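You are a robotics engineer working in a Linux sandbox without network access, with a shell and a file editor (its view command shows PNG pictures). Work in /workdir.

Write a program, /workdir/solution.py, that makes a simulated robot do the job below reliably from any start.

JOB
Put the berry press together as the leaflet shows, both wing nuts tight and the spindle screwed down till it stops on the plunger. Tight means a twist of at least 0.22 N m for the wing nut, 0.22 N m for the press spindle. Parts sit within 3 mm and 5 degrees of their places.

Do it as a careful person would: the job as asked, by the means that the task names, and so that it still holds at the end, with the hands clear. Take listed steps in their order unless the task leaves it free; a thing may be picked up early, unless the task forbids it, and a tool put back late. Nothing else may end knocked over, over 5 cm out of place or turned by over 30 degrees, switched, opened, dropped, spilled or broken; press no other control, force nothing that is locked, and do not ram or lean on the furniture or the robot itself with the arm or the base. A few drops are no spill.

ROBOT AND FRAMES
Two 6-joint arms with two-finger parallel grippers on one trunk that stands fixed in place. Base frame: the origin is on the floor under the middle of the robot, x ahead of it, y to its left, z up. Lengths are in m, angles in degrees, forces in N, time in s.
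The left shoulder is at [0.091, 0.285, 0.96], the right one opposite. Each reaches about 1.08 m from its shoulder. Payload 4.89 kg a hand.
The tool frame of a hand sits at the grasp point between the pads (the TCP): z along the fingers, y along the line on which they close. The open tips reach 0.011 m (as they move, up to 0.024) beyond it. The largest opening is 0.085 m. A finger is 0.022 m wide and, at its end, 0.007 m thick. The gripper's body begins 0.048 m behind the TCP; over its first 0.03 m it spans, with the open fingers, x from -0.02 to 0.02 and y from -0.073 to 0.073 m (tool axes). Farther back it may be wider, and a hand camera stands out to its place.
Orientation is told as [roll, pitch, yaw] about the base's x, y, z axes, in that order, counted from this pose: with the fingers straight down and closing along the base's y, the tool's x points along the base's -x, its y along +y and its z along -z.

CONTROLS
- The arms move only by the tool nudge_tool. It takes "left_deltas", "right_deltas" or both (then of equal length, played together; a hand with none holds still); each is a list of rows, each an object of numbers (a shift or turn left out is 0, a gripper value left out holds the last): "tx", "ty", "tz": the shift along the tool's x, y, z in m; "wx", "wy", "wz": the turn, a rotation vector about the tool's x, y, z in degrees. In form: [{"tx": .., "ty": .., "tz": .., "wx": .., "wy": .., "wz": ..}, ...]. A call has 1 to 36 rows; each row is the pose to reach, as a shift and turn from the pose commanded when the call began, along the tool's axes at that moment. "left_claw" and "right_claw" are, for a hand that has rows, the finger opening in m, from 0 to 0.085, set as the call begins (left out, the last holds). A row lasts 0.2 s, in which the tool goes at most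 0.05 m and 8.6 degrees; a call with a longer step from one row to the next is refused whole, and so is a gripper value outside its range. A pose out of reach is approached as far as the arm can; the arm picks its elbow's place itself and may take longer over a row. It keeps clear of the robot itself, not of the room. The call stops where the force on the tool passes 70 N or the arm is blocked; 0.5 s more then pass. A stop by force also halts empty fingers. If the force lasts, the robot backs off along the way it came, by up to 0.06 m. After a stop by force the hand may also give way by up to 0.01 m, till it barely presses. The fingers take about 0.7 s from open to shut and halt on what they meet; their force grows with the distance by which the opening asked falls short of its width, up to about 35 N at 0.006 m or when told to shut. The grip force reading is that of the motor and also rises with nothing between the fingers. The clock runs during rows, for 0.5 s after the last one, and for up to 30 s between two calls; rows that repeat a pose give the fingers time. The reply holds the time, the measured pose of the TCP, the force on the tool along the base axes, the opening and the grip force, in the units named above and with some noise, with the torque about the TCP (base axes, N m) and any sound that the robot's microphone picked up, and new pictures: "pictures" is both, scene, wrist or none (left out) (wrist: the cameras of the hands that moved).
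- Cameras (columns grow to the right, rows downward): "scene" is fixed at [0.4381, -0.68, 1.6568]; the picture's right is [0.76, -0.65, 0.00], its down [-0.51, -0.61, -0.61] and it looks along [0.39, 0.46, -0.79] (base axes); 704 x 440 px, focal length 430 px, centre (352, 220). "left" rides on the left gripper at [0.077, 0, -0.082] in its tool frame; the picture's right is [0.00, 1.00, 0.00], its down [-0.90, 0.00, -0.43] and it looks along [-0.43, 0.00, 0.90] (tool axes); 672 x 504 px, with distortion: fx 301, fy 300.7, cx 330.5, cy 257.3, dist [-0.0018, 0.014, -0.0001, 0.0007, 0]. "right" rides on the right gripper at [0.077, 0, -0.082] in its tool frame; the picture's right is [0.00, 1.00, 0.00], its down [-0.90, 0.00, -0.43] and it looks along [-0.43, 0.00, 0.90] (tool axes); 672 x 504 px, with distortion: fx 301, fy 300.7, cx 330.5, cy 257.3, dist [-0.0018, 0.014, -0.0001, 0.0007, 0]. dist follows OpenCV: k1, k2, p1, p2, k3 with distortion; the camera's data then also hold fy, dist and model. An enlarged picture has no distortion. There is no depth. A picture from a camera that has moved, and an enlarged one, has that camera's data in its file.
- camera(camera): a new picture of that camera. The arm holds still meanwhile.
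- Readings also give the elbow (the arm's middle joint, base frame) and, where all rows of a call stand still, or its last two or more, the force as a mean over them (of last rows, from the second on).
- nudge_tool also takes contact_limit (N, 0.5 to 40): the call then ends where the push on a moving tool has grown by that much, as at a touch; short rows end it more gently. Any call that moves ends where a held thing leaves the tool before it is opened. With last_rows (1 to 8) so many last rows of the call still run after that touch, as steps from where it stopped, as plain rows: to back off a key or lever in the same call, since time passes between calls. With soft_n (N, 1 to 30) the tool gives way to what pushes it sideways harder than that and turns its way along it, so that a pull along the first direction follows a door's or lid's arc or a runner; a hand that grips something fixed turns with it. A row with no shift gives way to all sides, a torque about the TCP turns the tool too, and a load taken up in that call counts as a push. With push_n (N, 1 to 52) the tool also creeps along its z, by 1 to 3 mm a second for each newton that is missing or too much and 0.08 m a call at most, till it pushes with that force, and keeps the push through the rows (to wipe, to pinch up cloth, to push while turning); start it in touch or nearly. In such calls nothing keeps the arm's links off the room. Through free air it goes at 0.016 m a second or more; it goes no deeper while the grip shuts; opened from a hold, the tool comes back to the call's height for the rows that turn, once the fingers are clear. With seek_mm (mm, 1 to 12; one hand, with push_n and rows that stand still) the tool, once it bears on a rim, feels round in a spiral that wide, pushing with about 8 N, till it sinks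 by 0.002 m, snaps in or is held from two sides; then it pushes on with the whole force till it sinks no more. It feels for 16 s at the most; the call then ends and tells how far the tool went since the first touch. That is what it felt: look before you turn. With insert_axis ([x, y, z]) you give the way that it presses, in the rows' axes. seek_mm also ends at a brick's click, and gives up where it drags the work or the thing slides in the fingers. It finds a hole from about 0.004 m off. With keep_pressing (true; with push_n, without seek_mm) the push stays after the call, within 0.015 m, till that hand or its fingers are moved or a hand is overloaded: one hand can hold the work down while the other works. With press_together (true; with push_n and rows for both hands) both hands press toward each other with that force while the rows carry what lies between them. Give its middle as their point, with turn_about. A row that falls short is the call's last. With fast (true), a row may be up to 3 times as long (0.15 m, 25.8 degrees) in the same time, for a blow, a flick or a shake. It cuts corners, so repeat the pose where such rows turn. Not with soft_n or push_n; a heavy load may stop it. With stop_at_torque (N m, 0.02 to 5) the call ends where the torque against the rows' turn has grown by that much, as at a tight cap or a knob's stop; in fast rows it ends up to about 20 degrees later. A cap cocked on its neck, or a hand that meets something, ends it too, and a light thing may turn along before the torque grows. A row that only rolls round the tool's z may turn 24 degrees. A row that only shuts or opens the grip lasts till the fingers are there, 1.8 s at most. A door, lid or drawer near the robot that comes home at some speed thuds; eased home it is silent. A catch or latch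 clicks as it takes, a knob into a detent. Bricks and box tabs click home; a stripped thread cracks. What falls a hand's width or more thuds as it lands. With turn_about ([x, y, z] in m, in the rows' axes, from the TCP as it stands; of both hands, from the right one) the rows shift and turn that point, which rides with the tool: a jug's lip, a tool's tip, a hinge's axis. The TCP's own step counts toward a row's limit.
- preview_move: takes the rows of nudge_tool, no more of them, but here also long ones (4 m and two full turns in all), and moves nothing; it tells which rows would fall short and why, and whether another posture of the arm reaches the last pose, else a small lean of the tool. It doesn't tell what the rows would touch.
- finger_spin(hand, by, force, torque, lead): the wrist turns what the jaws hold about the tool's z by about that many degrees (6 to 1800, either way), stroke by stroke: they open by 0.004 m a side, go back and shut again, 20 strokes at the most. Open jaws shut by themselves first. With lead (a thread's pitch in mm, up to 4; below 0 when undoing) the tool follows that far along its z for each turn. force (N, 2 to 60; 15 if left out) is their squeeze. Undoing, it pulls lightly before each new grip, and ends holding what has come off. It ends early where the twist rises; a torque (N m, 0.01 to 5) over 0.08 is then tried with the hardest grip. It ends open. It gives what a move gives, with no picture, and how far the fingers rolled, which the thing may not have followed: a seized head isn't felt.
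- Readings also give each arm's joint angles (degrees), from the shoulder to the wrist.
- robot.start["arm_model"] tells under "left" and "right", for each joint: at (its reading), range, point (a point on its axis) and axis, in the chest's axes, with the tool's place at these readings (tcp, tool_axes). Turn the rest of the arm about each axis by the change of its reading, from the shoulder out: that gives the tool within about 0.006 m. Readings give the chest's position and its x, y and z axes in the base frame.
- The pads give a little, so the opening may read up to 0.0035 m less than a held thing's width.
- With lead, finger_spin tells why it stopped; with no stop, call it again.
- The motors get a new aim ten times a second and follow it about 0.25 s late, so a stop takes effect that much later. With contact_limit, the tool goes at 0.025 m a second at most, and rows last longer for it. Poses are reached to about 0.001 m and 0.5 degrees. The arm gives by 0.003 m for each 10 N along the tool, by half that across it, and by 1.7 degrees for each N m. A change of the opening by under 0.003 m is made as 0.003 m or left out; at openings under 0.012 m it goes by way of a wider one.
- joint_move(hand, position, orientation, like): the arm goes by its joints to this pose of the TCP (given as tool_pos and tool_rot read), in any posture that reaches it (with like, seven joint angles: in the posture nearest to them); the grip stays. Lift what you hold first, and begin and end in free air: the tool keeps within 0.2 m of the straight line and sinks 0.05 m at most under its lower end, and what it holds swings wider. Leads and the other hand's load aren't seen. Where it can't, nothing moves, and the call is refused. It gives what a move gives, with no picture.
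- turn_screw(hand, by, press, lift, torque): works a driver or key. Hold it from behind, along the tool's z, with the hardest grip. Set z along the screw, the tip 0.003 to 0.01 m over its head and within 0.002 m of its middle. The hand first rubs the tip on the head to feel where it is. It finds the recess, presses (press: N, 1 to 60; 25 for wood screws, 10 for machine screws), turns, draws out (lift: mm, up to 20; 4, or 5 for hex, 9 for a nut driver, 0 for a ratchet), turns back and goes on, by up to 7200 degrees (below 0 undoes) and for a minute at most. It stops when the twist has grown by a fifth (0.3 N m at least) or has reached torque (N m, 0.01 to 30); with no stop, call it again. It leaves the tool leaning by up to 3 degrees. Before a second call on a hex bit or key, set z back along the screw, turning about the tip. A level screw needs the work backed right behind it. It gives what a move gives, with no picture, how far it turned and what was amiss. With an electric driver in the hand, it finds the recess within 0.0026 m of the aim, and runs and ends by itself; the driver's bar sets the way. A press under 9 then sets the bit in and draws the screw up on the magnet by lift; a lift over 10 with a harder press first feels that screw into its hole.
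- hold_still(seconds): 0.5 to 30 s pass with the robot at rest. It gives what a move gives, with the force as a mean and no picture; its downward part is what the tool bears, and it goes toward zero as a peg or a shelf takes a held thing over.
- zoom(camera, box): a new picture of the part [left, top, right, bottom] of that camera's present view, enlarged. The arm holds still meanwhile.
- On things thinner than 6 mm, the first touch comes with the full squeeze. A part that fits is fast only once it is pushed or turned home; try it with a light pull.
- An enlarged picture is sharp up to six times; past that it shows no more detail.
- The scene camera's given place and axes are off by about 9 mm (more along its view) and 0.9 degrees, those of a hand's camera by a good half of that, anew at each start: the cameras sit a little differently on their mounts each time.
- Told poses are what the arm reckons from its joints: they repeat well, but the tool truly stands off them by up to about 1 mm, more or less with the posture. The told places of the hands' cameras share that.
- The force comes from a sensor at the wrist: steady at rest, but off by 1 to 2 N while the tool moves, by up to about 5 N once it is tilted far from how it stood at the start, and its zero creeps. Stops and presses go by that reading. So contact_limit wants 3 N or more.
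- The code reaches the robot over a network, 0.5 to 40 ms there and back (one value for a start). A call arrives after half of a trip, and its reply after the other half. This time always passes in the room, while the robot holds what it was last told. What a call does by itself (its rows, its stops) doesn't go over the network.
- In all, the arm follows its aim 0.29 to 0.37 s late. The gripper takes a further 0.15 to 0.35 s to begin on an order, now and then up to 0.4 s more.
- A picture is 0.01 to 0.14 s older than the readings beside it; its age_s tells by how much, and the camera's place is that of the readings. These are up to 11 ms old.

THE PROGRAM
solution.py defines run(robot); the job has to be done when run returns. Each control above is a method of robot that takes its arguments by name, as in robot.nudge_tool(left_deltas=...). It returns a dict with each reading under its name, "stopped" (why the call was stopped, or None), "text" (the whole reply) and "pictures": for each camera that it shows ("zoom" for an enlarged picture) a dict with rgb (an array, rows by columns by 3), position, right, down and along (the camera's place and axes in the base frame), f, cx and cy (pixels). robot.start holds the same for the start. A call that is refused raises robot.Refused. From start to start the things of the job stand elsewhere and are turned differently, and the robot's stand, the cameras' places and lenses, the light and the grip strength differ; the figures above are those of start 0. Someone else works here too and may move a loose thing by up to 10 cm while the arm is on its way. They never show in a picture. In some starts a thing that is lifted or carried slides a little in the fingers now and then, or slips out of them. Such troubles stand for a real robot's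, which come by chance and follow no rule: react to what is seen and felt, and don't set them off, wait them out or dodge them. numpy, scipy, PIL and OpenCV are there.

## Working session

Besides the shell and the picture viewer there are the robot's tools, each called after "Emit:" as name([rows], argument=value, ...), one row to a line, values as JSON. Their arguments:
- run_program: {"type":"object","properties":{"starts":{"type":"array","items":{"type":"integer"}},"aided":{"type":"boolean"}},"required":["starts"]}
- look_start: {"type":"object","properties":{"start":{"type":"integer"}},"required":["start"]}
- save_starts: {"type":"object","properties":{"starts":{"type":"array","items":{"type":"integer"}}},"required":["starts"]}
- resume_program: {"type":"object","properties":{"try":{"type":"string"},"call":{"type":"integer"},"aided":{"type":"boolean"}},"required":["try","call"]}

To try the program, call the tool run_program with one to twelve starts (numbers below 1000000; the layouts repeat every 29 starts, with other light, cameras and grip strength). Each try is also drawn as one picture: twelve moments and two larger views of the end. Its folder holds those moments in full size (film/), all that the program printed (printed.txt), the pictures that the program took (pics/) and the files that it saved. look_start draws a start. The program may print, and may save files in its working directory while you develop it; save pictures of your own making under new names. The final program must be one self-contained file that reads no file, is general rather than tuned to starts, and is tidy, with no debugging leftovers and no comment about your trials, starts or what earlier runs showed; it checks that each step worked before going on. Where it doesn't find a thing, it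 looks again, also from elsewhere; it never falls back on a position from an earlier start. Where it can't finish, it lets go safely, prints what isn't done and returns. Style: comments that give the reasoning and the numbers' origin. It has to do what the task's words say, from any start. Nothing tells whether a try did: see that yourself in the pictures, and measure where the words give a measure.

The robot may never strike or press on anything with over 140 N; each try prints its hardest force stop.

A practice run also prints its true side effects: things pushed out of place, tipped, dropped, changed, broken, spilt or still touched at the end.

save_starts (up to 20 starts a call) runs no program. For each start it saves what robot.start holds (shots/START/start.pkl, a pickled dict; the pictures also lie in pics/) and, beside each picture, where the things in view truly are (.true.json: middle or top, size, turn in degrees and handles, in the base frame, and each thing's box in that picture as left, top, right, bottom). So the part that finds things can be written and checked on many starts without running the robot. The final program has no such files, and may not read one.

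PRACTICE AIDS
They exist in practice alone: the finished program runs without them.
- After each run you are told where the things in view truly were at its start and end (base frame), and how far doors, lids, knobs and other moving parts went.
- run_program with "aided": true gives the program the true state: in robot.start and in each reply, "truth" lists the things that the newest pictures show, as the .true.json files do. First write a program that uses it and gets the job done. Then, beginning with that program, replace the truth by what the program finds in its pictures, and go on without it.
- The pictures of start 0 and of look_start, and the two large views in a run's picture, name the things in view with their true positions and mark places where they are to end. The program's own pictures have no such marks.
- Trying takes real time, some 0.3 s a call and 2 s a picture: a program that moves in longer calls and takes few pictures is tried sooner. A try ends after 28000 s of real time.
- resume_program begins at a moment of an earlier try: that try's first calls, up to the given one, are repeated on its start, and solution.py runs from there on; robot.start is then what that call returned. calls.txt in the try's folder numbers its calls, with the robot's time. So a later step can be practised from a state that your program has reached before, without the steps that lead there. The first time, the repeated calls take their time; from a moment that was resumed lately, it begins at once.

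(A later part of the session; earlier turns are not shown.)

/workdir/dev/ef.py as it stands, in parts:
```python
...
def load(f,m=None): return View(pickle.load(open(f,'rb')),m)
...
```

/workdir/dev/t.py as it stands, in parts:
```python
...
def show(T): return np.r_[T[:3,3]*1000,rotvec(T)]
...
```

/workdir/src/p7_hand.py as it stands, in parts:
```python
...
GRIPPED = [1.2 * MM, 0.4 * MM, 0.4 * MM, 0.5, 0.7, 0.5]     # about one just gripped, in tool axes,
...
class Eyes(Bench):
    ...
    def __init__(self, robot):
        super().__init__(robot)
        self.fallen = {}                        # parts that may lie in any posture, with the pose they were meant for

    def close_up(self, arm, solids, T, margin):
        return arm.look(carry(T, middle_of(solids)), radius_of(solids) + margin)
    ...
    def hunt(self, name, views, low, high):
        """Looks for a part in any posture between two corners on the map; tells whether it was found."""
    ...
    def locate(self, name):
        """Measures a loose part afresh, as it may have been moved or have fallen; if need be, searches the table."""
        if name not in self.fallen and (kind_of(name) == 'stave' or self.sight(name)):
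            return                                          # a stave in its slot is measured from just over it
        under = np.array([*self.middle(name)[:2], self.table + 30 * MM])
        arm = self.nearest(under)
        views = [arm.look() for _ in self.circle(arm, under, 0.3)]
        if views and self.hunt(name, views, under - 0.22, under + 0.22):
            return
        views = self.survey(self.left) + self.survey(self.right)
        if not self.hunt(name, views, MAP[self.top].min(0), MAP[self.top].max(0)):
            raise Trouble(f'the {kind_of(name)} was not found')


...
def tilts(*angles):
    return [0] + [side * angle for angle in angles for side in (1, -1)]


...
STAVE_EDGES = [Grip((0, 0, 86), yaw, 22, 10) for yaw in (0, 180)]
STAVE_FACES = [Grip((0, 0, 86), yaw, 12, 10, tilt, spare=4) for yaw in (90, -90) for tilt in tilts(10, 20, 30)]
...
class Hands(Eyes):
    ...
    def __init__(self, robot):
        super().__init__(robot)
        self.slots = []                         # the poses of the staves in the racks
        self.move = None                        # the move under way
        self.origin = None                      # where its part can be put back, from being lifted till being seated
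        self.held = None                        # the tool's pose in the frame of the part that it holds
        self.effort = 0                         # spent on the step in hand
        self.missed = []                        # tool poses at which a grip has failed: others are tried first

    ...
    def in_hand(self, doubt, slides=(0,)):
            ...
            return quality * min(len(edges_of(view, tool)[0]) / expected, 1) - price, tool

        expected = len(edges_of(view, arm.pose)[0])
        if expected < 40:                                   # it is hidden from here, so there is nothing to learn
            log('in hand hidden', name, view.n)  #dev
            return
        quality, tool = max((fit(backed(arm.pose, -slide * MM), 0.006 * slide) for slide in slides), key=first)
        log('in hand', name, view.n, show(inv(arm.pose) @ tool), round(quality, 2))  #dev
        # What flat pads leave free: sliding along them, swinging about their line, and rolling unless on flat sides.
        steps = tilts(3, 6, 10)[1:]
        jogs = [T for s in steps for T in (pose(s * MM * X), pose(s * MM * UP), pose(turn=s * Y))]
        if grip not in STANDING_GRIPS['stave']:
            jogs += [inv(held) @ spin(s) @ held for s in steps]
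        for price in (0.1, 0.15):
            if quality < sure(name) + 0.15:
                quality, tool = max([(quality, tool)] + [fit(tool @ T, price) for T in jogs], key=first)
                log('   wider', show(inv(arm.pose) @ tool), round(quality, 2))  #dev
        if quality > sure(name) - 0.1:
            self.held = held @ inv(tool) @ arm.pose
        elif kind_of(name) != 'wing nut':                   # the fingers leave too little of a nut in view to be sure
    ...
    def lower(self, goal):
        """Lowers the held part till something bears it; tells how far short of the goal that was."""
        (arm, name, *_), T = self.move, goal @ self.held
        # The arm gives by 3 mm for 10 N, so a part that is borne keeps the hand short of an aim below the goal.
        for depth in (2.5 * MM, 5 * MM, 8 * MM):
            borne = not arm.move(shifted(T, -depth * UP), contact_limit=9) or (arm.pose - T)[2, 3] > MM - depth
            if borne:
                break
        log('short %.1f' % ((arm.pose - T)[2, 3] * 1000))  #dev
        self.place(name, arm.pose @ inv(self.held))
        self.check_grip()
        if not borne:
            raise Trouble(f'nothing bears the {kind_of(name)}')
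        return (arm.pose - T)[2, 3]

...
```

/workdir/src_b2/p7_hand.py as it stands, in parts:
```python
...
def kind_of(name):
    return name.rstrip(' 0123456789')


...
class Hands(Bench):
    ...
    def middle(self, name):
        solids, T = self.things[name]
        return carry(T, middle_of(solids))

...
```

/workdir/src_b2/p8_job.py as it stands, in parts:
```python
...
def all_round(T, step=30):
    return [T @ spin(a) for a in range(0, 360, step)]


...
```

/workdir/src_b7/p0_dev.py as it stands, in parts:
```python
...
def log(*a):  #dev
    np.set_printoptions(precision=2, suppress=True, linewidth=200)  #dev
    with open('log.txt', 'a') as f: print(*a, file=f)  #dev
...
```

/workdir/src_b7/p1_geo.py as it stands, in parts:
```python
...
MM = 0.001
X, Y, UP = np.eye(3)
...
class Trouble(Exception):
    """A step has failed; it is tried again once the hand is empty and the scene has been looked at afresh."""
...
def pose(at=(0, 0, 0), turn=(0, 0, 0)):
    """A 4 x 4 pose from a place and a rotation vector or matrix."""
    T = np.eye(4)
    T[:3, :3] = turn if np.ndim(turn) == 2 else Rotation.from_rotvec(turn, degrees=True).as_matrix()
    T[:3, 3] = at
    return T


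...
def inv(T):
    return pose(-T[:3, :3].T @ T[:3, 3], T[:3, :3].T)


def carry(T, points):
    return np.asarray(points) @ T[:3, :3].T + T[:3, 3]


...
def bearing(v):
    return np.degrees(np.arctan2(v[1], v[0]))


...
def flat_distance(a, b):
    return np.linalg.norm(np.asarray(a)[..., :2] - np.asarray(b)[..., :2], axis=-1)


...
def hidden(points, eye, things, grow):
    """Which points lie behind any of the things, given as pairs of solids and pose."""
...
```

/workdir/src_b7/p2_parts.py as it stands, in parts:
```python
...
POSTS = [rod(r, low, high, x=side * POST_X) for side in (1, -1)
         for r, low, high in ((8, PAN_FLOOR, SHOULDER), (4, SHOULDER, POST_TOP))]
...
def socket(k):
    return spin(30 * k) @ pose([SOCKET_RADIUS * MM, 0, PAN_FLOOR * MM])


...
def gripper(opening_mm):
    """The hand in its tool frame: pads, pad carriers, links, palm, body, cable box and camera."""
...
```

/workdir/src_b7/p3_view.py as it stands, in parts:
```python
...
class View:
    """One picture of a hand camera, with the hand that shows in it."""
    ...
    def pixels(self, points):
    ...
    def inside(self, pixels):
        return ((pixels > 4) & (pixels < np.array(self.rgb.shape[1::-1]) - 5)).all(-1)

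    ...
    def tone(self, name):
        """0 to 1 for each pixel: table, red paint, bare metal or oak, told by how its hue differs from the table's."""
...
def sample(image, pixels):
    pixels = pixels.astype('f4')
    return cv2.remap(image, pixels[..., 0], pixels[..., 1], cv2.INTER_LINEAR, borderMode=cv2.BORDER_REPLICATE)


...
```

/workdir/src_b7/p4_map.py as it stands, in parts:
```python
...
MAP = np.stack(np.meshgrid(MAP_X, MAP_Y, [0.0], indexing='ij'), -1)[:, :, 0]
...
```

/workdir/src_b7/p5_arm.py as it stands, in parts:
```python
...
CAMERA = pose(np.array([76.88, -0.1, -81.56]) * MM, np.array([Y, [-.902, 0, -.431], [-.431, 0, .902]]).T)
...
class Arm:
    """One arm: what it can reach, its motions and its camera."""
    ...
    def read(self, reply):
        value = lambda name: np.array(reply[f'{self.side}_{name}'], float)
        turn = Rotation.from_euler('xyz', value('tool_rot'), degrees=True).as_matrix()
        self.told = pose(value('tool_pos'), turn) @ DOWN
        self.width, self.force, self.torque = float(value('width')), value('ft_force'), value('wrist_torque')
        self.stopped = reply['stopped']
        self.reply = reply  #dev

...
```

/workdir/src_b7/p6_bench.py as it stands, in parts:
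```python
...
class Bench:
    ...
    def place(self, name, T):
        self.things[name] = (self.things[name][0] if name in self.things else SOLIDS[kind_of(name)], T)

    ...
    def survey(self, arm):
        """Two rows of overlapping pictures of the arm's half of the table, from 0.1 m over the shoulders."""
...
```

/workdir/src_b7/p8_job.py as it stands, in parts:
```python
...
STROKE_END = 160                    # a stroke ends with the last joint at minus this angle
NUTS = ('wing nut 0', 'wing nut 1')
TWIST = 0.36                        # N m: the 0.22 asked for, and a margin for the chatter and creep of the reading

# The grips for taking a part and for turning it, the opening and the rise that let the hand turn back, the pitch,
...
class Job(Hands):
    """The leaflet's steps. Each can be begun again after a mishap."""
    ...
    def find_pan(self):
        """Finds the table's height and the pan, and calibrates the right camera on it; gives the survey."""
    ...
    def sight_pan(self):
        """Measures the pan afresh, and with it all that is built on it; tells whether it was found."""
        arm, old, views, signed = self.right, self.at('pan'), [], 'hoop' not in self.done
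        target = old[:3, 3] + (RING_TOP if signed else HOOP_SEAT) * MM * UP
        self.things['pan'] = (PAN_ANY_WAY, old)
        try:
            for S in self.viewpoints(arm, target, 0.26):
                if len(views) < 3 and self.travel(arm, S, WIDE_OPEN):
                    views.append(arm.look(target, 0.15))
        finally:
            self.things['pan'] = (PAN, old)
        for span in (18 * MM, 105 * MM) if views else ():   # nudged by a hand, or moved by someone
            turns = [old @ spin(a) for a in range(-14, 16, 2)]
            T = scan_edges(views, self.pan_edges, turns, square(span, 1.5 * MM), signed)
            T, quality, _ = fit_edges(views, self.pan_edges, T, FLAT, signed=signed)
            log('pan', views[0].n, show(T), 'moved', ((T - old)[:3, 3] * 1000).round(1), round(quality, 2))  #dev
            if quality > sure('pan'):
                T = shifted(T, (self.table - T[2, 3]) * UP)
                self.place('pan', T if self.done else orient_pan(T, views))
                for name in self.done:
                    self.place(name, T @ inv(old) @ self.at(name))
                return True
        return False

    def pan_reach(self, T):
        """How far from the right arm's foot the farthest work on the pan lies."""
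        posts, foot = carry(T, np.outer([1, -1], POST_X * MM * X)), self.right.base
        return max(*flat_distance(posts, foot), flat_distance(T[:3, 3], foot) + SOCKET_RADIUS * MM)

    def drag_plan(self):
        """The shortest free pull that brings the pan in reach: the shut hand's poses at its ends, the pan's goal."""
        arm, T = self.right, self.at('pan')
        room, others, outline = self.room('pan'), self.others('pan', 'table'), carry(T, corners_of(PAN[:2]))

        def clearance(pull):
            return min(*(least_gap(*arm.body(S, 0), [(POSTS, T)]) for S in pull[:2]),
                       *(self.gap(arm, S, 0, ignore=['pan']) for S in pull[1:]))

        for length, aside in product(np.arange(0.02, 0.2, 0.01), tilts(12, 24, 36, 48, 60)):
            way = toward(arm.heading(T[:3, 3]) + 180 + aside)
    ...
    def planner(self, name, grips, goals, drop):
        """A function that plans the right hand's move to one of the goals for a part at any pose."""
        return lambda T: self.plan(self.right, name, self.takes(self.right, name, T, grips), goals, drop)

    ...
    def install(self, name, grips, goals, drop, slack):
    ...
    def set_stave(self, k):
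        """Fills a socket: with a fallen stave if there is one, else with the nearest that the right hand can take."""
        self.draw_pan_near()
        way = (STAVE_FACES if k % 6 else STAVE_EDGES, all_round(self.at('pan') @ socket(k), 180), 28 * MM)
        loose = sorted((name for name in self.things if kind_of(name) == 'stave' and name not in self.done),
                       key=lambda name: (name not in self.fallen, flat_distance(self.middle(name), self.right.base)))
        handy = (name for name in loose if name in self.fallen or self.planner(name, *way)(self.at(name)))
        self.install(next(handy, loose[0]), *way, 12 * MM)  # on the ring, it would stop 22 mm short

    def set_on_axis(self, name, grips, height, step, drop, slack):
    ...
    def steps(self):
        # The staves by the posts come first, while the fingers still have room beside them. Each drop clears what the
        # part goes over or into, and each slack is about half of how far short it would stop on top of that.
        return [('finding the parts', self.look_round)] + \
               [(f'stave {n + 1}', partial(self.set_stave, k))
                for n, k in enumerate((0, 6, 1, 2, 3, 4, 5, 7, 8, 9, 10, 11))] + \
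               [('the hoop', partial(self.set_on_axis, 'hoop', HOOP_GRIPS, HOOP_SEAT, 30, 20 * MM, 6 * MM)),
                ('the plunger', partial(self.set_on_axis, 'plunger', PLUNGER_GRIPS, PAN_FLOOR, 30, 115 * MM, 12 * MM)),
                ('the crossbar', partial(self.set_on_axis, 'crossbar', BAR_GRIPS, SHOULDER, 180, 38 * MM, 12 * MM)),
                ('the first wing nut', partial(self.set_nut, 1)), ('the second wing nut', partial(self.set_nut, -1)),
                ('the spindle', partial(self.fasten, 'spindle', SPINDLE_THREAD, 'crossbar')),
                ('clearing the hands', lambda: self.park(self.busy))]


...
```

```bash
cd /workdir && python - <<'E'
import glob,re,numpy as np,collections
Q=collections.defaultdict(list)
for f in sorted(glob.glob('runs/0*/log.txt')):
    r=f.split('/')[1]
    if int(r[:3])<18: continue
    L=open(f).read().split('\n')
    for i,l in enumerate(L):
        m=re.match(r'.*in hand (\D+?) ?\d* (\d+) \[(.*)\] ([\d.]+)',l)
        if m and 'hidden' not in l:
            try: v=np.array(m[3].split(),float)
            except: continue
            Q[m[1]].append((float(m[4]),*v))
            if 'wider' in L[i+1] or abs(v[:3]).max()>5.5:
                print(r,l.strip(),'|',' | '.join(x.strip()[:70] for x in L[i+1:i+5] if 'wider' in x or 'MISHAP' in x or 'short' in x))
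for k,v in Q.items():
    v=np.array(v); print(k,len(v),np.percentile(v[:,0],[1,5,25,50]).round(2),np.percentile(abs(v[:,1:]),99,axis=0).round(1))
E
cat dev/t.py; cat src/p0_dev.py | head -40
```

```text
028_start0 in hand crossbar 178 [ 0.3  0.1  6.2 -1.2 -1.2  0.3] 0.39 0.34 0.49 0.48 0.43 | short 27.8
028_start6 in hand stave 4 60 [ 0.  -0.2  8.2 -0.  -0.  -0.3] 0.75 0.69 0.62 0.79 0.84 | short -2.7
028_start6 in hand stave 6 64 [ 0.1 -0.6  7.9 -0.7 -0.5 -0.3] 0.68 0.7 0.58 0.69 0.76 | 
028_start6 in hand stave 8 76 [ 0.3  0.4  7.3 -0.   1.7 -0.3] 0.76 0.75 0.71 0.78 0.81 | 
028_start6 in hand wing nut 1 151 [-0.1 -0.   7.6  0.3 -0.2 -0. ] 0.29 0.37 0.38 0.32 0.41 | short -2.8
029_start1 in hand wing nut 0 51 [-0.3 -0.3 -0.1  0.3  0.2 -0.1] 0.33 | wider [-0.  -0.1 -6.   0.   0.2 -0.1] 0.35 | wider [ -0.2   0.1 -16.   -0.   -0.    0.1] 0.38 | wider [ -0.1   0.4 -22.1   0.   -0.5   0. ] 0.41
029_start1 in hand wing nut 0 52 [-0.1  0.3  6.1 -0.1 -0.2  0.1] 0.28 | wider [-0.2  0.4  9.   0.4 -0.1 -0.1] 0.32 | wider [-0.4  0.5 18.5  0.8 -0.5 -0.2] 0.34 | wider [-0.2  0.6 17.9 -0.7  0.5 -0. ] 0.35
029_start12 in hand wing nut 0 42 [ 0.5 -0.2  0.   0.1  0.2 -0. ] 0.2 | wider [ 0.5 -0.2  0.   0.1  0.2 -0. ] 0.2 | wider [ 0.5 -0.2  0.   0.1  0.2 -0. ] 0.2 | wider [ 0.5 -0.2  0.   0.1  0.2 -0. ] 0.2
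029_start12 in hand wing nut 0 43 [ 0.2 -0.3  0.8  1.   0.5 -0.1] 0.23 | wider [ 0.1 -0.5  0.4  1.6  2.8  0.2] 0.24 | wider [ 0.4 -0.9  1.5  3.  -2.8  0.2] 0.25 | wider [ 0.6 -1.1  2.5  3.1 -5.5  0.3] 0.29
029_start12 in hand wing nut 1 76 [ 0.4 -0.4  0.1 -0.   0.4  0.2] 0.41 | wider [ 0.1 -0.7  0.2  0.2  5.6  0.9] 0.6
029_start2 in hand wing nut 0 42 [ 1.  -0.4  0.2  0.1  0.2  0. ] 0.29 | wider [ 1.  -0.4  0.2  0.1  0.2  0. ] 0.29 | wider [ 1.  -0.4  0.2  0.1  0.2  0. ] 0.29 | wider [ 1.  -0.4  0.2  0.1  0.2  0. ] 0.29
029_start2 in hand wing nut 0 43 [-0.1  0.  -0.1 -0.   0.   0. ] 0.3 | wider [-0.1  0.  -0.1 -0.   0.   0. ] 0.3 | wider [-0.1  0.  -0.1 -0.   0.   0. ] 0.3 | wider [-0.1  0.  -0.1 -0.   0.   0. ] 0.3
029_start2 in hand wing nut 0 48 [ 0.5 -0.1  0.2  0.3 -0.1  0.1] 0.43 | wider [ 0.5 -0.1  0.2  0.3 -0.1  0.1] 0.43 | wider [ 0.5 -0.1  0.2  0.3 -0.1  0.1] 0.43 | wider [ 0.5 -0.1  0.2  0.3 -0.1  0.1] 0.43
029_start2 in hand wing nut 0 49 [-0.2  0.2  0.1  0.4 -0.6  0.2] 0.45 | wider [ 1.8 -1.6  1.5 -6.8 -9.3  0.9] 0.48 | wider [  2.2  -1.7   2.   -7.6 -12.3   1.1] 0.68
029_start2 in hand wing nut 0 54 [ 0.8  0.5  0.2 -0.2 -0.2 -0. ] 0.44 | wider [ 0.4  0.6  0.3 -0.   2.7 -0.4] 0.54
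029_start2 in hand wing nut 1 86 [ 0.2 -0.2 -0.   0.  -0.3  0.1] 0.25 | wider [ 0.7 -2.6  0.3 -9.6 -0.3 -4.1] 0.54
029_start9 in hand wing nut 0 42 [-0.3 -0.   0.  -0.  -0.1 -0. ] 0.24 | wider [-6.5  0.2 -0.  -0.1 -0.2  0.2] 0.37 | wider [-7.9 -0.5 -0.  -1.8  2.3  1.4] 0.49 | wider [-7.9 -0.5 -0.  -1.8  2.3  1.4] 0.49
029_start9 in hand wing nut 0 58 [-0.2  0.  -0.5  0.6  0.  -0.2] 0.34 | wider [-3.5  0.  -0.   0.4 -0.5 -0.1] 0.68 | short -0.9
032_start42 in hand wing nut 0 129 [-1.2 -0.  -0.1 -0.   0.   0.3] 0.35 | wider [-1.2 -0.  -0.1 -0.   0.   0.3] 0.35 | wider [-1.2 -0.  -0.1 -0.   0.   0.3] 0.35
032_start42 in hand wing nut 0 130 [-0.1  0.  -0.4  0.4  0.6 -0. ] 0.42 | wider [-0.1  0.  -0.4  0.4  0.6 -0. ] 0.42 | wider [-0.1  0.  -0.4  0.4  0.6 -0. ] 0.42
032_start42 in hand wing nut 0 135 [0. 0. 0. 0. 0. 0.] 0.0 | wider [-0.  -0.1 -0.  -0.1 -9.9  0.1] 0.16 | wider [-0.  -0.1 -0.  -0.1 -9.9  0.1] 0.16
032_start42 in hand wing nut 0 136 [0. 0. 0. 0. 0. 0.] 0.0 | wider [ -0.   -0.1  -0.2  -0.2 -10.    0.1] 0.12 | wider [ -0.   -0.1  -0.2  -0.2 -10.    0.1] 0.12 | short 0.0
032_start45 in hand wing nut 0 139 [ 0.5  0.1  0.1  0.4 -0.1 -1. ] 0.43 | wider [ 0.6  0.9  0.   3.6 -0.3 -1.1] 0.64
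032_start45 in hand wing nut 0 140 [ 0.  -0.1  8.1  0.2  0.  -0.1] 0.42 | wider [ 0.  -0.1  8.1  0.2  0.  -0.1] 0.42 | wider [ 0.  -0.1  8.1  0.2  0.  -0.1] 0.42
032_start51 in hand stave 4 57 [ 0.2  0.6  1.4 -1.   0.5  0.2] 0.66 | wider [ 0.2  0.6  1.4 -1.   0.5  0.2] 0.66 | wider [ 0.2  0.6  1.4 -1.   0.5  0.2] 0.66
032_start51 in hand stave 8 73 [ 0.4 -0.1  1.6 -0.8  0.8  0.6] 0.66 | wider [0.6 0.6 1.2 0.4 0.7 2.6] 0.72
032_start51 in hand wing nut 0 112 [-0.4  0.9 -0.1 -0.3  0.1  0.3] 0.29 | wider [-1.1  1.5 -0.2  1.5  2.5 -0.2] 0.31 | wider [-1.1  1.5 -0.2  1.5  2.5 -0.2] 0.31
032_start51 in hand wing nut 0 113 [-0.1 -0.2 -0.   0.5  0.2  0.3] 0.42 | wider [-0.1 -0.2 -0.   0.5  0.2  0.3] 0.42 | wider [-0.1 -0.2 -0.   0.5  0.2  0.3] 0.42
032_start51 in hand wing nut 1 141 [-0.2  0.6 -0.  -0.2 -0.1  0.1] 0.26 | wider [-0.2  0.6 -0.  -0.2 -0.1  0.1] 0.26 | wider [-0.2  0.6 -0.  -0.2 -0.1  0.1] 0.26
032_start51 in hand wing nut 1 142 [ 0.   0.1  0.2 -0.8 -0.4  0. ] 0.24 | wider [ 0.   0.1  0.2 -0.8 -0.4  0. ] 0.24 | wider [ 0.   0.1  0.2 -0.8 -0.4  0. ] 0.24
032_start54 in hand stave 6 64 [-0.2  0.1 -0.3 -0.3  0.1 -0.2] 0.67 | wider [-0.2  0.1 -0.3 -0.3  0.1 -0.2] 0.67 | wider [-0.2  0.1 -0.3 -0.3  0.1 -0.2] 0.67
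032_start54 in hand stave 9 87 [ 0.1  0.   0.2 -0.1 -0.3 -0.1] 0.66 | wider [-0.2 -0.5  0.5 -1.  -0.2 -2.7] 0.73
035_start39 in hand wing nut 1 151 [ 0.3  0.   0.  -0.1 -0.1  0.4] 0.33 | wider [-0.1 -0.1  0.  -0.3  5.5  0.8] 0.43 | wider [-0.3  2.5  0.4  9.4  5.2  3.6] 0.45
035_start39 in hand wing nut 1 152 [-0.4 -0.1  0.3  0.8 -0.9  0.1] 0.46 | wider [-0.4 -0.1  0.3  0.8 -0.9  0.1] 0.46 | wider [-0.4 -0.1  0.3  0.8 -0.9  0.1] 0.46
035_start47 in hand crossbar 109 [-0.6 -0.2  0.5 -0.1  0.3 -1.2] 0.28 | wider [-0.6 -0.3  0.6 -0.1  0.7 -7.6] 0.57 | wider [-0.6 -0.3  0.6 -0.1  0.7 -7.6] 0.57
035_start47 in hand wing nut 1 147 [-0.2 -0.1  0.4  0.4  0.   0.2] 0.46 | wider [-0.2 -0.1  0.4  0.4  0.   0.2] 0.46 | wider [-0.2 -0.1  0.4  0.4  0.   0.2] 0.46
035_start47 in hand wing nut 1 154 [-0.2  0.   0.1  0.   0.3 -0.1] 0.31 | wider [-0.   0.9  0.  -0.2  0.3 -6.2] 0.82
035_start50 in hand stave 5 67 [ 0.1 -0.2  0.1  0.3 -0.4 -0.2] 0.62 | wider [ 0.  -0.6  0.2 -0.9 -0.4 -2.8] 0.63 | wider [-0.2 -1.3  0.6 -0.7 -0.3 -0.1] 0.71
035_start50 in hand crossbar 113 [ 0.1  0.   0.4 -0.3 -0.3  0.1] 0.3 | wider [ 0.6  0.7  0.2 -0.  -0.4  7.8] 0.67
035_start71 in hand wing nut 1 207 [-0.  -0.2  0.2  0.5 -0.1 -0. ] 0.12 | wider [-0.  -0.2  0.2  0.5 -0.1 -0. ] 0.12 | wider [-0.  -0.2  0.2  0.5 -0.1 -0. ] 0.12
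037_start2006 in hand stave 1 45 [-0.   0.2  6.7 -1.2  1.7  0.4] 0.79 | short -0.6
037_start2006 in hand stave 2 48 [ 0.7  0.4  0.2 -0.2 -0.3  0.4] 0.65 | wider [ 0.3  1.1  0.6  0.7 -0.2  2.7] 0.72
037_start2006 in hand stave 2 66 [-0.2  0.1  0.1 -0.   0.3  0.1] 0.66 | wider [-0.5  0.8  0.4  0.9  0.4  3. ] 0.7
037_start2006 in hand stave 2 67 [-0.2  0.3 -0.2 -0.1 -0.2 -0.1] 0.62 | wider [-0.2  0.3 -0.2 -0.1 -0.2 -0.1] 0.62 | wider [-0.2  0.3 -0.2 -0.1 -0.2 -0.1] 0.62
037_start2006 in hand stave 5 222 [ 0.2  0.4  0.2 -0.5 -1.1  0.5] 0.67 | wider [ 0.   1.7  0.4  0.1 -1.1 -2.2] 0.77
stave 673 [0.41 0.68 0.86 0.91] [1.4 1.  3.7 1.  2.2 0.6]
hoop 34 [0.9  0.92 0.96 0.97] [1.7 1.4 0.8 0.9 0.8 0.3]
plunger 35 [0.78 0.82 0.87 0.89] [0.8 1.1 1.2 0.5 0.4 0.2]
crossbar 46 [0.28 0.31 0.53 0.76] [1.2 1.1 5.1 1.1 1.3 1.1]
wing nut 368 [0.18 0.29 0.66 0.82] [1.1 1.2 2.6 1.2 1.6 0.7]
spindle 24 [0.61 0.64 0.7  0.72] [0.9 1.  1.5 1.3 1.  1.5]
import sys,pickle,time,glob
exec(''.join(open(f).read() for f in sorted(glob.glob('/workdir/src/p[0-9]*.py'))))
sys.path.insert(0,'/workdir/dev')
np.set_printoptions(precision=2,suppress=True,linewidth=170)
from ef import hs,vs
def toolpose(st,h): return pose(st[h+'_tool_pos'],Rotation.from_euler('xyz',st[h+'_tool_rot'],degrees=True).as_matrix())@DOWN
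def loadv(f,mount=np.zeros(6)):
    p=pickle.load(open(f,'rb')); h=p['cam']; st=p['state']
    return View(p,(gripper(round(st[h+'_width']*1000)),toolpose(st,h)),mount)
def draw(v,P,col=(0,255,0),sc=1,im=None):
    if im is None: im=cv2.resize(v.rgb[:,:,::-1],None,fx=sc,fy=sc,interpolation=cv2.INTER_CUBIC)
    for u in (v.pixels(P)+.5)*sc-.5:
        if 0<=u[0]<im.shape[1]-1 and 0<=u[1]<im.shape[0]-1: im[int(round(u[1])),int(round(u[0]))]=col; im[int(round(u[1])),int(round(u[0]))+1]=col
    return im
def show(T): return np.r_[T[:3,3]*1000,rotvec(T)]
def views(run):
    out=[None]
    with open(glob.glob(f'/workdir/runs/{run}*/views.pkl')[0],'rb') as f:
        while True:
            try: out.append(pickle.load(f))
            except EOFError: return out
def mk(p,mount=None,wood=None):
    p=dict(p); p['rgb']=cv2.imdecode(p['jpg'],1)[:,:,::-1].copy()
    return View(p,(gripper(round(max(p['width'],0)*1000))[:7],p['tool']),p['mount'] if mount is None else mount,p['wood'] if wood is None else wood)
def tune(name,groups,build,p,doubt,steps=(1,.5,.25,.12)):
    """groups: list of [views, pose, others]"""
    def ev(p,groups):
        S=build(*p); sc=[]; out=[]
        for V,g,others in groups:
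            e=lambda v,T:visible_edges(v,S,T,others)
            T,q,_=fit_edges(V,e,g,doubt,reach=1*MM); out.append((T,q))
            for v in V:
                P,D=e(v,T); P=carry(T,P); f,n,c=seek_edges(v,P,D@T[:3,:3].T,3,False); sc.append((np.exp(-(((v.pixels(P)-f)*n).sum(1)/1.2)**2)*c).mean())
        return np.mean(sc),out
    p=np.array(p,float); best,o=ev(p,groups)
    for st in steps:
      for rep in range(2):
        for i in range(len(p)):
            for d in(st,-st):
                while True:
                    r=p.copy(); r[i]+=d; s,oo=ev(r,groups)
                    if s>best+1e-3: best,p,o=s,r,oo
                    else: break
    print(name,p,round(best,2)); [print('   ',show(T),round(q,2)) for T,q in o]; return build(*p),o
import pickle, time  #dev
T0 = time.time(); NPIC = [0]  #dev
def log(*a):  #dev
    np.set_printoptions(precision=2, suppress=True, linewidth=200)  #dev
    with open('log.txt', 'a') as f: print(*a, file=f)  #dev
def show(T): return np.r_[T[:3, 3] * 1000, rotvec(T)].round(1)  #dev
def log_arm(arm, T, claw, options):  #dev
    r = arm.reply  #dev
    log('  ', arm.side[0], '#%d' % arm.robot.n, 't%.0f' % r['t'], (arm.pose[:3, 3] * 1000).round(1), 'err', ((arm.pose - T)[:3, 3] * 1000).round(1), rotvec(arm.pose @ inv(T)).round(1), 'F', arm.force.round(1), 'Tz %.3f' % arm.torque[2], 'w %.1f' % (arm.width * 1000), '' if claw is None else 'c%.0f' % (claw * 1000), options or '', (r['stopped'] or '').split(';')[0].split(': ')[-1], r.get('sound', ''))  #dev
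def keep(arm, picture, view):  #dev
    NPIC[0] += 1; view.n = NPIC[0]  #dev
    p = {k: v for k, v in picture.items() if k != 'rgb'}  #dev
    p.update(jpg=cv2.imencode('.jpg', picture['rgb'][:, :, ::-1], [1, 97, cv2.IMWRITE_JPEG_SAMPLING_FACTOR, cv2.IMWRITE_JPEG_SAMPLING_FACTOR_444])[1], tool=arm.pose, width=arm.width, mount=arm.mount, wood=arm.wood, side=arm.side)  #dev
    with open('views.pkl', 'ab') as f: pickle.dump(p, f)  #dev
import traceback, base64  #dev
STATE = None  #dev
class Counted:  #dev
    def __init__(self, robot): self.r, self.n, self.start, self.Refused = robot, 0, robot.start, robot.Refused  #dev
    def __getattr__(self, k):  #dev
        def f(**a):  #dev
            self.n += 1; r = getattr(self.r, k)(**a)  #dev
            self.truth = r.get('truth') or []  #dev
            if r.get('truth'): pickle.dump((self.n, NPIC[0] + 1, r['truth']), open('truth.pkl', 'ab'))  #dev
            return r  #dev
        return f  #dev
def skip(job, robot, k):  #dev
    models = dict(PAN=PAN, RACK=RACK, HOOP=HOOP, PLUNGER=PLUNGER, BAR=BAR, NUT=NUT, SPINDLE=SPINDLE, STAVE=STAVE, SPINDLE_BLOCK=SPINDLE_BLOCK)  #dev
    arms = dict(left=job.left, right=job.right)  #dev
    if STATE:  #dev
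        st = pickle.loads(base64.b64decode(STATE))  #dev
        if k < st['k']: return True  #dev
        if k == st['k']:  #dev
            robot.n = st['n']; job.__dict__.update(st['job']); job.busy = arms[st['busy']]  #dev
            def mk(d): s = Solid.__new__(Solid); s.__dict__.update(d); return s  #dev
            job.things = {n: (models[s] if isinstance(s, str) else [mk(d) for d in s], T) for n, (s, T) in st['things'].items()}  #dev
            for n, a in arms.items(): a.__dict__.update(st[n])  #dev
    st = dict(k=k, n=robot.n, busy=job.busy.side, job={a: b for a, b in job.__dict__.items() if a not in ('left', 'right', 'busy', 'things')},  #dev
              things={n: (next((m for m in models if models[m] is s), None) or [d.__dict__ for d in s], T) for n, (s, T) in job.things.items()},  #dev
              **{n: {a: b for a, b in arm.__dict__.items() if a not in ('robot', 'reply')} for n, arm in arms.items()})  #dev
    pickle.dump(st, open(f'state{k}.pkl', 'wb')); log('STEP', k, 'call', robot.n, 'real %.0f' % (time.time() - T0))  #dev
```

```bash
cd /workdir && cp -r src src_b8 && python - <<'E'
import re
def sub(f,a,b):
    s=open(f).read(); assert s.count(a)==1,(f,a,s.count(a)); open(f,'w').write(s.replace(a,b))
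H='src/p7_hand.py'; J='src/p8_job.py'
sub(H,"""        # What flat pads leave free: sliding along them, swinging about their line, and rolling unless on flat sides.
        steps = tilts(3, 6, 10)[1:]
        jogs = [T for s in steps for T in (pose(s * MM * X), pose(s * MM * UP), pose(turn=s * Y))]
""","""        # What flat pads leave free: swinging about their line, rolling unless on flat sides, and being pushed along
        # them as they shut. Shifts are not tried after a carry: over the press they would fit its edges by chance.
        steps = tilts(3, 6, 10)[1:]
        jogs = [pose(turn=s * Y) for s in steps] + [pose(s * MM * X) for s in steps if doubt is GRIPPED]
""")
sub(H,"""        # The arm gives by 3 mm for 10 N, so a part that is borne keeps the hand short of an aim below the goal.
        for depth in (2.5 * MM, 5 * MM, 8 * MM):
""","""        # The arm gives by 3 mm for 10 N, so a part that is borne keeps the hand short of an aim below the goal. A
        # stave's long edges look alike when it has slid, so its foot may be higher than it seems.
        for depth in np.array([2.5, 5, 8, 12, 16] if kind_of(name) == 'stave' else [2.5, 5, 8]) * MM:
""")
sub(H,"""        self.effort = 0                         # spent on the step in hand
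""","")
sub(H,"""with the pose they were meant for
""","""with the pose they were meant for
        self.effort = 0                         # spent on the step in hand
""")
sub(H,"""        views = self.survey(self.left) + self.survey(self.right)
        if not self.hunt(name, views, MAP[self.top].min(0), MAP[self.top].max(0)):
""","""        views = self.survey(self.left) + self.survey(self.right)
        if not self.hunt(name, views, MAP[self.top].min(0), MAP[self.top].max(0)):
            self.effort += 4                                # the same search again is unlikely to find more
""")
sub(J,"""NUTS = ('wing nut 0', 'wing nut 1')
""","""NUTS = ('wing nut 0', 'wing nut 1')
SOCKETS = (0, 6, 1, 2, 3, 4, 5, 7, 8, 9, 10, 11)            # by the posts first, while the fingers have room there
""")
sub(J,"""                    self.place(name, T @ inv(old) @ self.at(name))
                return True
        return False
""","""                    self.place(name, T @ inv(old) @ self.at(name))
                for name in [name for name in self.done if signed and self.gone(name, views)]:
                    print('A stave has left its socket.')
                    self.done.remove(name)
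                    self.fallen[name] = self.at(name)
                return True
        return False

    def gone(self, name, views):
        \"\"\"Whether the red pan shows where a stave that was built in would cover it.\"\"\"
        axis = carry(self.at(name), np.outer(np.arange(30, 75, 5), MM * UP))
        reds = []
        for view in views:
            at = view.pixels(axis)
            shown = view.inside(at) & ~hidden(axis, view.eye, [view.hand, (POSTS, self.at('pan'))], 2 * MM)
            reds += list(sample(view.tone('red'), at[None])[0][shown])
        log('   red', name, len(reds), '%.2f' % np.mean(reds or 0))  #dev
        return len(reds) > 5 and np.mean(reds) > 0.4
""")
sub(J,"""        way = (STAVE_FACES if k % 6 else STAVE_EDGES, all_round(self.at('pan') @ socket(k), 180), 28 * MM)
        loose = sorted((name for name in self.things if kind_of(name) == 'stave' and name not in self.done),
                       key=lambda name: (name not in self.fallen, flat_distance(self.middle(name), self.right.base)))
        handy = (name for name in loose if name in self.fallen or self.planner(name, *way)(self.at(name)))
        self.install(next(handy, loose[0]), *way, 12 * MM)  # on the ring, it would stop 22 mm short
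""","""        goal = self.at('pan') @ socket(k)
        way = (STAVE_FACES if k % 6 else STAVE_EDGES, all_round(goal, 180), 28 * MM)
        loose = sorted((name for name in self.things if kind_of(name) == 'stave' and name not in self.done),
                       key=lambda name: (0, flat_distance(self.middle(name), goal[:3, 3])) if name in self.fallen
                       else (1, flat_distance(self.middle(name), self.right.base)))
        handy = (name for name in loose if name in self.fallen or self.planner(name, *way)(self.at(name)))
        self.install(next(handy, loose[0]), *way, 10 * MM)  # on the ring, it would stop some 20 mm short

    def set_staves(self, count):
        \"\"\"Fills empty sockets till `count` staves stand.\"\"\"
        while len(self.done) < count:
            filled = {round(bearing((inv(self.at('pan')) @ self.at(name))[:3, 3]) / 30) % 12 for name in self.done}
            self.set_stave(next(k for k in SOCKETS if k not in filled))

    def check_staves(self):
        \"\"\"Makes sure that all staves still stand, before the hoop closes them in.\"\"\"
        self.set_staves(len(SOCKETS))
        if not self.sight_pan():
            raise Trouble('the pan was not found')
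        if len(self.done) < len(SOCKETS):
            raise Trouble('a socket is empty')
""")
sub(J,"""        # The staves by the posts come first, while the fingers still have room beside them. Each drop clears what the
        # part goes over or into, and each slack is about half of how far short it would stop on top of that.
        return [('finding the parts', self.look_round)] + \\
               [(f'stave {n + 1}', partial(self.set_stave, k))
                for n, k in enumerate((0, 6, 1, 2, 3, 4, 5, 7, 8, 9, 10, 11))] + \\
               [('the hoop', partial(""","""        # Each drop clears what the part goes over or into, and each slack is about half of how far short it would stop
        # on top of that.
        return [('finding the parts', self.look_round)] + \\
               [(f'stave {n + 1}', partial(self.set_staves, n + 1)) for n in range(len(SOCKETS))] + \\
               [('the ring of staves', self.check_staves),
                ('the hoop', partial(""")
E
python - <<'E'
import glob,re
for f in sorted(glob.glob('/workdir/runs/0[23]*/log.txt')):
    step=None
    for l in open(f):
        if l.startswith('STEP'): step=int(l.split()[1])
        if l.startswith('pan ') and step and 5<=step<=13: print(f.split('/')[3],step,l.strip())
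E
grep -n "def sample" -A3 src/*.py | head; grep -n "class Dry" -A45 dev/dry.py | head -90
```

```text
037_start2006 5 pan 126 [ 842.  -279.7  739.9    0.     0.    94.2] moved [ 0.1  0.1 -0.1] 0.76
037_start2006 5 pan 147 [ 842.  -279.8  739.9    0.     0.    94.1] moved [-0.  -0.1 -0.1] 0.76
037_start2006 5 pan 180 [ 842.  -279.6  739.9    0.     0.    94.1] moved [ 0.   0.2 -0.1] 0.76
037_start2006 6 pan 203 [ 842.  -279.7  739.9    0.     0.    94.1] moved [-0.  -0.  -0.1] 0.75
037_start2006 7 pan 227 [ 841.9 -279.7  740.1    0.     0.    94.1] moved [-0.1 -0.   0.1] 0.76
037_start2029 5 pan 121 [ 760.4 -148.7  740.3    0.     0.    88.5] moved [-0.  -0.1 -0.2] 0.82
037_start2029 5 pan 136 [ 760.4 -148.6  740.3    0.     0.    88.5] moved [ 0.   0.2 -0.1] 0.79
037_start2029 5 pan 163 [ 760.4 -148.7  740.2    0.     0.    88.5] moved [ 0.  -0.1 -0.3] 0.8
037_start2029 6 pan 180 [ 760.4 -148.8  740.3    0.     0.    88.5] moved [-0.  -0.1 -0.2] 0.81
037_start2029 6 pan 237 [ 760.4 -148.8  740.4    0.     0.    88.6] moved [-0. -0. -0.] 0.8
src/p3_view.py:61:def sample(image, pixels):
src/p3_view.py-62-    pixels = pixels.astype('f4')
src/p3_view.py-63-    return cv2.remap(image, pixels[..., 0], pixels[..., 1], cv2.INTER_LINEAR, borderMode=cv2.BORDER_REPLICATE)
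src/p3_view.py-64-
13:class Dry(Job):
14-    def refit(s,*a,**k): return True
15-    def triangulate(s,*a,**k): return True
16-    def sight(s,name,*a,**k):
17-        arm=s.nearest(s.middle(name))
18-        return any(s.travel(arm,T,.085) for T in islice(s.viewpoints(arm,s.middle(name),.16+radius_of(s.things[name][0])),3))
19-    def hunt(s,*a): return True
20-    def sight_pan(s): return s.sight("pan")
21-    def take(s,move,lift=True): move.arm.gw=move.grip.width; s.mv.append(move.arm.side[0]+move.name[0]+('%.0f/%.0f'%(move.grip.width*1e3,angle_between((s.at(move.name)@move.grip.pose)[:3,2],-UP)) if 'nut' in move.name else '')); Job.take(s,move,lift)
22-    def slide(s,move): move.arm.gw=0; s.mv.append(move.arm.side[0]+'~%.0f'%(move.grip.cost*5)); Job.slide(s,move)
23-    def locate(s,name):
24-        if 'nut' in name and 150<angle_between(s.at(name)[:3,2],UP)<160: T=s.at(name); s.place(name,pose([*T[:2,3],.74],bearing(T[:3,0])*UP)@pose([0,10*MM,14.2*MM],120.8*X)); s.fallen.pop(name,0)
25-        Job.locate(s,name)
26-    def in_hand(s,*a): pass
27-    def lower(s,goal): s.move.arm.move(goal@s.held); return 0
28-    def tighten(s): return True
29-    def screw(s,name,th):
30-        s.regrip(name,th,False); s.place(name,shifted(s.at(name),(th.seat-th.start)*UP)); s.let_go(th.opening)
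31-NUTPOS={0:((1016,194),(680,190)),1:((964,92),(892,52)),2:((686,286),(1010,208)),3:((925,21),(983,234)),4:((919,308),(903,87)),5:((986,136),(936,14)),6:((1040,208),(800,102)),7:((1020,192),(808,38)),8:((734,396),(940,194)),9:((915,68),(1066,120)),10:((864,132),(1022,38)),11:((798,365),(676,79)),12:((813,32),(799,182)),13:((950,328),(1080,125)),14:((758,292),(934,136)),15:((680,356),(962,154)),16:((867,387),(712,257)),17:((948,26),(768,64)),18:((770,224),(990,-2)),19:((830,316),(932,58)),20:((684,12),(798,108)),21:((934,54),(1012,-200)),22:((984,142),(750,184)),23:((902,166),(818,366)),24:((938,-20),(758,-28)),25:((940,12),(962,90)),26:((802,-18),(928,34)),27:((832,288),(632,120))}
32-def setup(s,seed=None):
33-    j=world(s); j.__class__=Dry; j.mv=[]; STAT.clear()
34-    for k,T in enumerate(j.slots): j.things[f'stave {k}']=(STAVE,T)
35-    rng=np.random.default_rng(s if seed is None else seed)
36-    for k,c in enumerate(NUTPOS.get(s,NUTPOS[4])):
37-        for n in range(2000):
38-            p=np.r_[np.array(c)*MM,.74]+(0 if seed is None or seed%2 else rng.uniform(0,.1)*toward(rng.uniform(0,360)))+rng.normal(0,n*1e-5,3)*[1,1,0]
39-            T=pose(p,rng.uniform(0,360)*UP)@[NUT_LYING@spin(17.5),NUT_LYING@spin(-17.5),NUT_LYING,pose([0,10*MM,14.2*MM],120.8*X),turned_over(NUT,np.eye(4))][rng.choice(5,p=[.4,.4,.1,.07,.03])]
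40-            if least_gap(carry(T,skin(NUT)),0,j.others('table'))>.001 and flat_distance(p,j.nearest(p).base)<1.065 and p[0]>j.x0-.085: break
41-        j.things[f'wing nut {k}']=(NUT,T)
42-    if seed is not None: shake(j,rng)
43-    return j
44-QUICK='-n' in sys.argv
45-def build(j):
46-    j.draw_pan_near(); P=j.at('pan')
47-    for k in range(12): j.place(f'stave {k}',P@socket(k)); j.done.append(f'stave {k}')
48-    for n,h in (('hoop',HOOP_SEAT),('plunger',PAN_FLOOR),('crossbar',SHOULDER)): j.place(n,P@pose(h*MM*UP)); j.done.append(n)
49-def dry(s,seed=None):
50-    t=time.time(); j=setup(s,seed); msg='ok'
51-    try:
52-        for name,step in j.steps()[1:]:
53-            j.effort=0
54-            if QUICK and 'nut' not in name:
55-                if name=='stave 1': build(j)
56-                continue
57-            step()
58-    except Trouble as e: msg='FAIL '+name+': '+str(e)
```

```bash
cd /workdir && cat > dev/x_gone.py <<'E'
exec(open('/workdir/dev/t.py').read())
import json,os
from PIL import Image
def log(*a): print(*a)
run=sys.argv[1]; s=int(run.split('start')[1]); D=f'/workdir/runs/{run}/pics/'
F=sorted((int(os.path.basename(f).split('_')[0]),f) for f in glob.glob(D+'*.png')); F=[x for x in F if x[0]>0]
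def pic(f):
    p=json.load(open(f[:-3]+'json')); p={k:np.array(v) if isinstance(v,list) else v for k,v in p.items()}; p['rgb']=np.array(Image.open(f).convert('RGB')); return p
class Rb: start=pickle.load(open(f'/workdir/shots/{s%29}/start.pkl','rb'))
j=Job(Rb); Q=list(F); W=[.085]
def play(self,poses,claw=None,**o): self.told=self.aim=poses[-1]; self.stopped=None
def mkv(arm,n,f,w):
    p=pic(f); v=View(p,None,arm.mount,arm.wood); v.hand=(gripper(round(w*1000))[:7],v.told@inv(CAMERA)); v.n=n; return v
def look(self,target=None,radius=None):
    n,f=Q.pop(0); return mkv(self,n,f,.085)
Arm.play,Arm.look=play,look
j.find_pan(); print('mount',j.right.mount*[1e3,1e3,1e3,1,1,1],show(j.at('pan')))
pickle.dump((j.right.mount,j.right.wood,j.at('pan'),j.table),open(f'/tmp/{run}.pkl','wb'))
j.place('table',pose(j.table*UP)) if 0 else None
j.travel=lambda *a,**k:True; j.viewpoints=lambda *a:[0,0,0]
for a in sys.argv[2:]:
    n0,cnt=map(int,a.split(':')); Q[:]=[x for x in F if x[0]>=n0][:3]; j.done=[]; j.fallen={}
    for k in SOCKETS[:cnt]: j.place(f'stave {k}',j.at('pan')@socket(k)); j.done.append(f'stave {k}')
    t=time.time(); print(a,j.sight_pan(),list(j.fallen),'%.1fs'%(time.time()-t))
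E
time OMP_NUM_THREADS=1 python dev/x_gone.py 038_start2004 284:12 354:11 2>&1 | tail -42; ls runs/038_start2004/pics | grep png | sort -n | awk -F_ '$1>425 && $1<600' | tr '\n' ' '
```

```text
cal 23 [ 778.09 -174.05  741.05   -0.14    0.65   16.21] 0.99
cal 25 [ 779.78 -177.76  741.49   -1.      0.2    15.86] 0.88
cal 28 [ 783.73 -177.89  741.3    -0.58   -0.58   16.17] 1.0
cal 30 [ 783.36 -177.69  740.77   -0.59   -0.63   15.77] 0.97
cal 33 [ 784.35 -173.87  740.65    0.35   -0.61   15.89] 0.81
cal 35 [ 780.92 -171.7   740.69    0.43    0.27   16.17] 1.0
calibrated right [ 781.42 -175.03  739.93    0.      0.     16.61] 0.87 [-3.45  0.78  1.19  0.38  1.14  0.07]
mount [-3.45  0.78  1.19  0.38  1.14  0.07] [ 781.42 -175.03  739.93    0.      0.    -73.39]
pan 284 [ 778.07 -182.74  739.82    0.      0.    -73.59] moved [-3.4 -7.7 -0.1] 0.73
   red stave 0 27 0.00
   red stave 6 27 0.00
   red stave 1 27 0.00
   red stave 2 27 0.00
   red stave 3 27 0.00
   red stave 4 27 0.00
   red stave 5 27 0.00
   red stave 7 27 0.00
   red stave 8 27 0.71
   red stave 9 27 0.00
   red stave 10 27 0.00
   red stave 11 27 0.66
A stave has left its socket.
A stave has left its socket.
284:12 True ['stave 8', 'stave 11'] 0.7s
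pan 354 [ 778.02 -182.67  740.04    0.      0.    -73.6 ] moved [-0.   0.1  0.1] 0.77
   red stave 0 27 0.00
   red stave 6 27 0.00
   red stave 1 27 0.00
   red stave 2 27 0.00
   red stave 3 27 0.00
   red stave 4 27 0.00
   red stave 5 27 0.00
   red stave 7 27 0.00
   red stave 8 27 0.67
   red stave 9 27 0.00
   red stave 10 27 0.00
A stave has left its socket.
354:11 True ['stave 8'] 0.8s
431_zoom.png 433_zoom.png 435_zoom.png 437_right.png 439_right.png 441_right.png 443_right.png 445_right.png 447_right.png 451_zoom.png 453_zoom.png 455_zoom.png 457_zoom.png 459_zoom.png 461_zoom.png 465_zoom.png 467_zoom.png 469_zoom.png 471_zoom.png 473_zoom.png 475_zoom.png 479_zoom.png 481_zoom.png 483_zoom.png 485_zoom.png 487_zoom.png 489_zoom.png 493_zoom.png 495_zoom.png 497_zoom.png 499_zoom.png 501_zoom.png 503_zoom.png 507_zoom.png 514_zoom.png 516_zoom.png 518_zoom.png 520_right.png 522_right.png 524_right.png 526_right.png 528_right.png 530_right.png 533_zoom.png 535_zoom.png 537_zoom.png 540_zoom.png 542_zoom.png 544_zoom.png 547_zoom.png 549_zoom.png 551_zoom.png 553_zoom.png 555_zoom.png 557_zoom.png 561_zoom.png 569_zoom.png 571_zoom.png 573_zoom.png 575_right.png 576_zoom.png 578_right.png 579_zoom.png 581_right.png 582_zoom.png 584_right.png 585_zoom.png 588_left.png 589_zoom.png 591_left.png 592_zoom.png 596_right.png 598_right.png real	0m10.282s
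user	0m10.038s
sys	0m0.410s
```

```bash
cd /workdir && grep -l "MISHAP the hoop\|MISHAP the plunger\|MISHAP stave 1[0-2]" runs/*/log.txt; grep -h "^pan " runs/0*/log.txt | awk '{print $NF}' | sort -n | tr '\n' ' '
```

```text
-178.2] -177.7] -177.3] -175.7] -111.4] -111.2] -110.8] -90.5] -90.3] -90.3] -90.3] -90.2] -90.1] -89.9] -89.9] -89.8] -89.5] -84.4] -83.7] -83.5] -83.4] -83.3] -74.6] -18.2] -15.4] -15.3] -7.5] ] ] ] ] ] ] ] ] ] 0.3 0.3 0.31 0.31 0.32 0.32 0.32 0.32 0.33 0.33 0.34 0.34 0.34 0.34 0.34 0.34 0.35 0.35 0.35 0.35 0.36 0.36 0.36 0.36 0.37 0.37 0.37 0.37 0.39 0.39 0.39 0.39 0.41 0.41 0.41 0.41 0.41 0.41 0.45 0.45 0.48 0.65 0.68 0.72 0.7211538461538461 0.7307692307692307 0.74 0.7467948717948718 0.75 0.75 0.75 0.76 0.76 0.76 0.76 0.76 0.76 0.76 0.77 0.77 0.7724358974358975 0.7756410256410257 0.78 0.78 0.78 0.78 0.78 0.78 0.782051282051282 0.7836538461538461 0.7884615384615384 0.7884615384615384 0.79 0.79 0.79 0.79 0.79 0.7948717948717948 0.7948717948717948 0.7948717948717948 0.8 0.8 0.8 0.8 0.8044871794871795 0.81 0.81 0.81 0.81 0.8125 0.8173076923076923 0.82 0.82 0.82 0.82 0.8205128205128205 0.8237179487179487 0.8237179487179487 0.8237179487179487 0.8253205128205128 0.8269230769230769 0.8285256410256411 0.83 0.83 0.83 0.83 0.8397435897435898 0.84 0.84 0.84 0.84 0.84 0.84 0.84 0.84 0.85 0.85 0.85 0.8525641025641025 0.88 0.88 0.89 0.89 0.9 0.9 0.9 0.91 0.91 0.91 0.91 19.2] 57.] 57.] 57.] 57.] 88.5] 94.1] 94.6] 106.6] 106.9] 
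```

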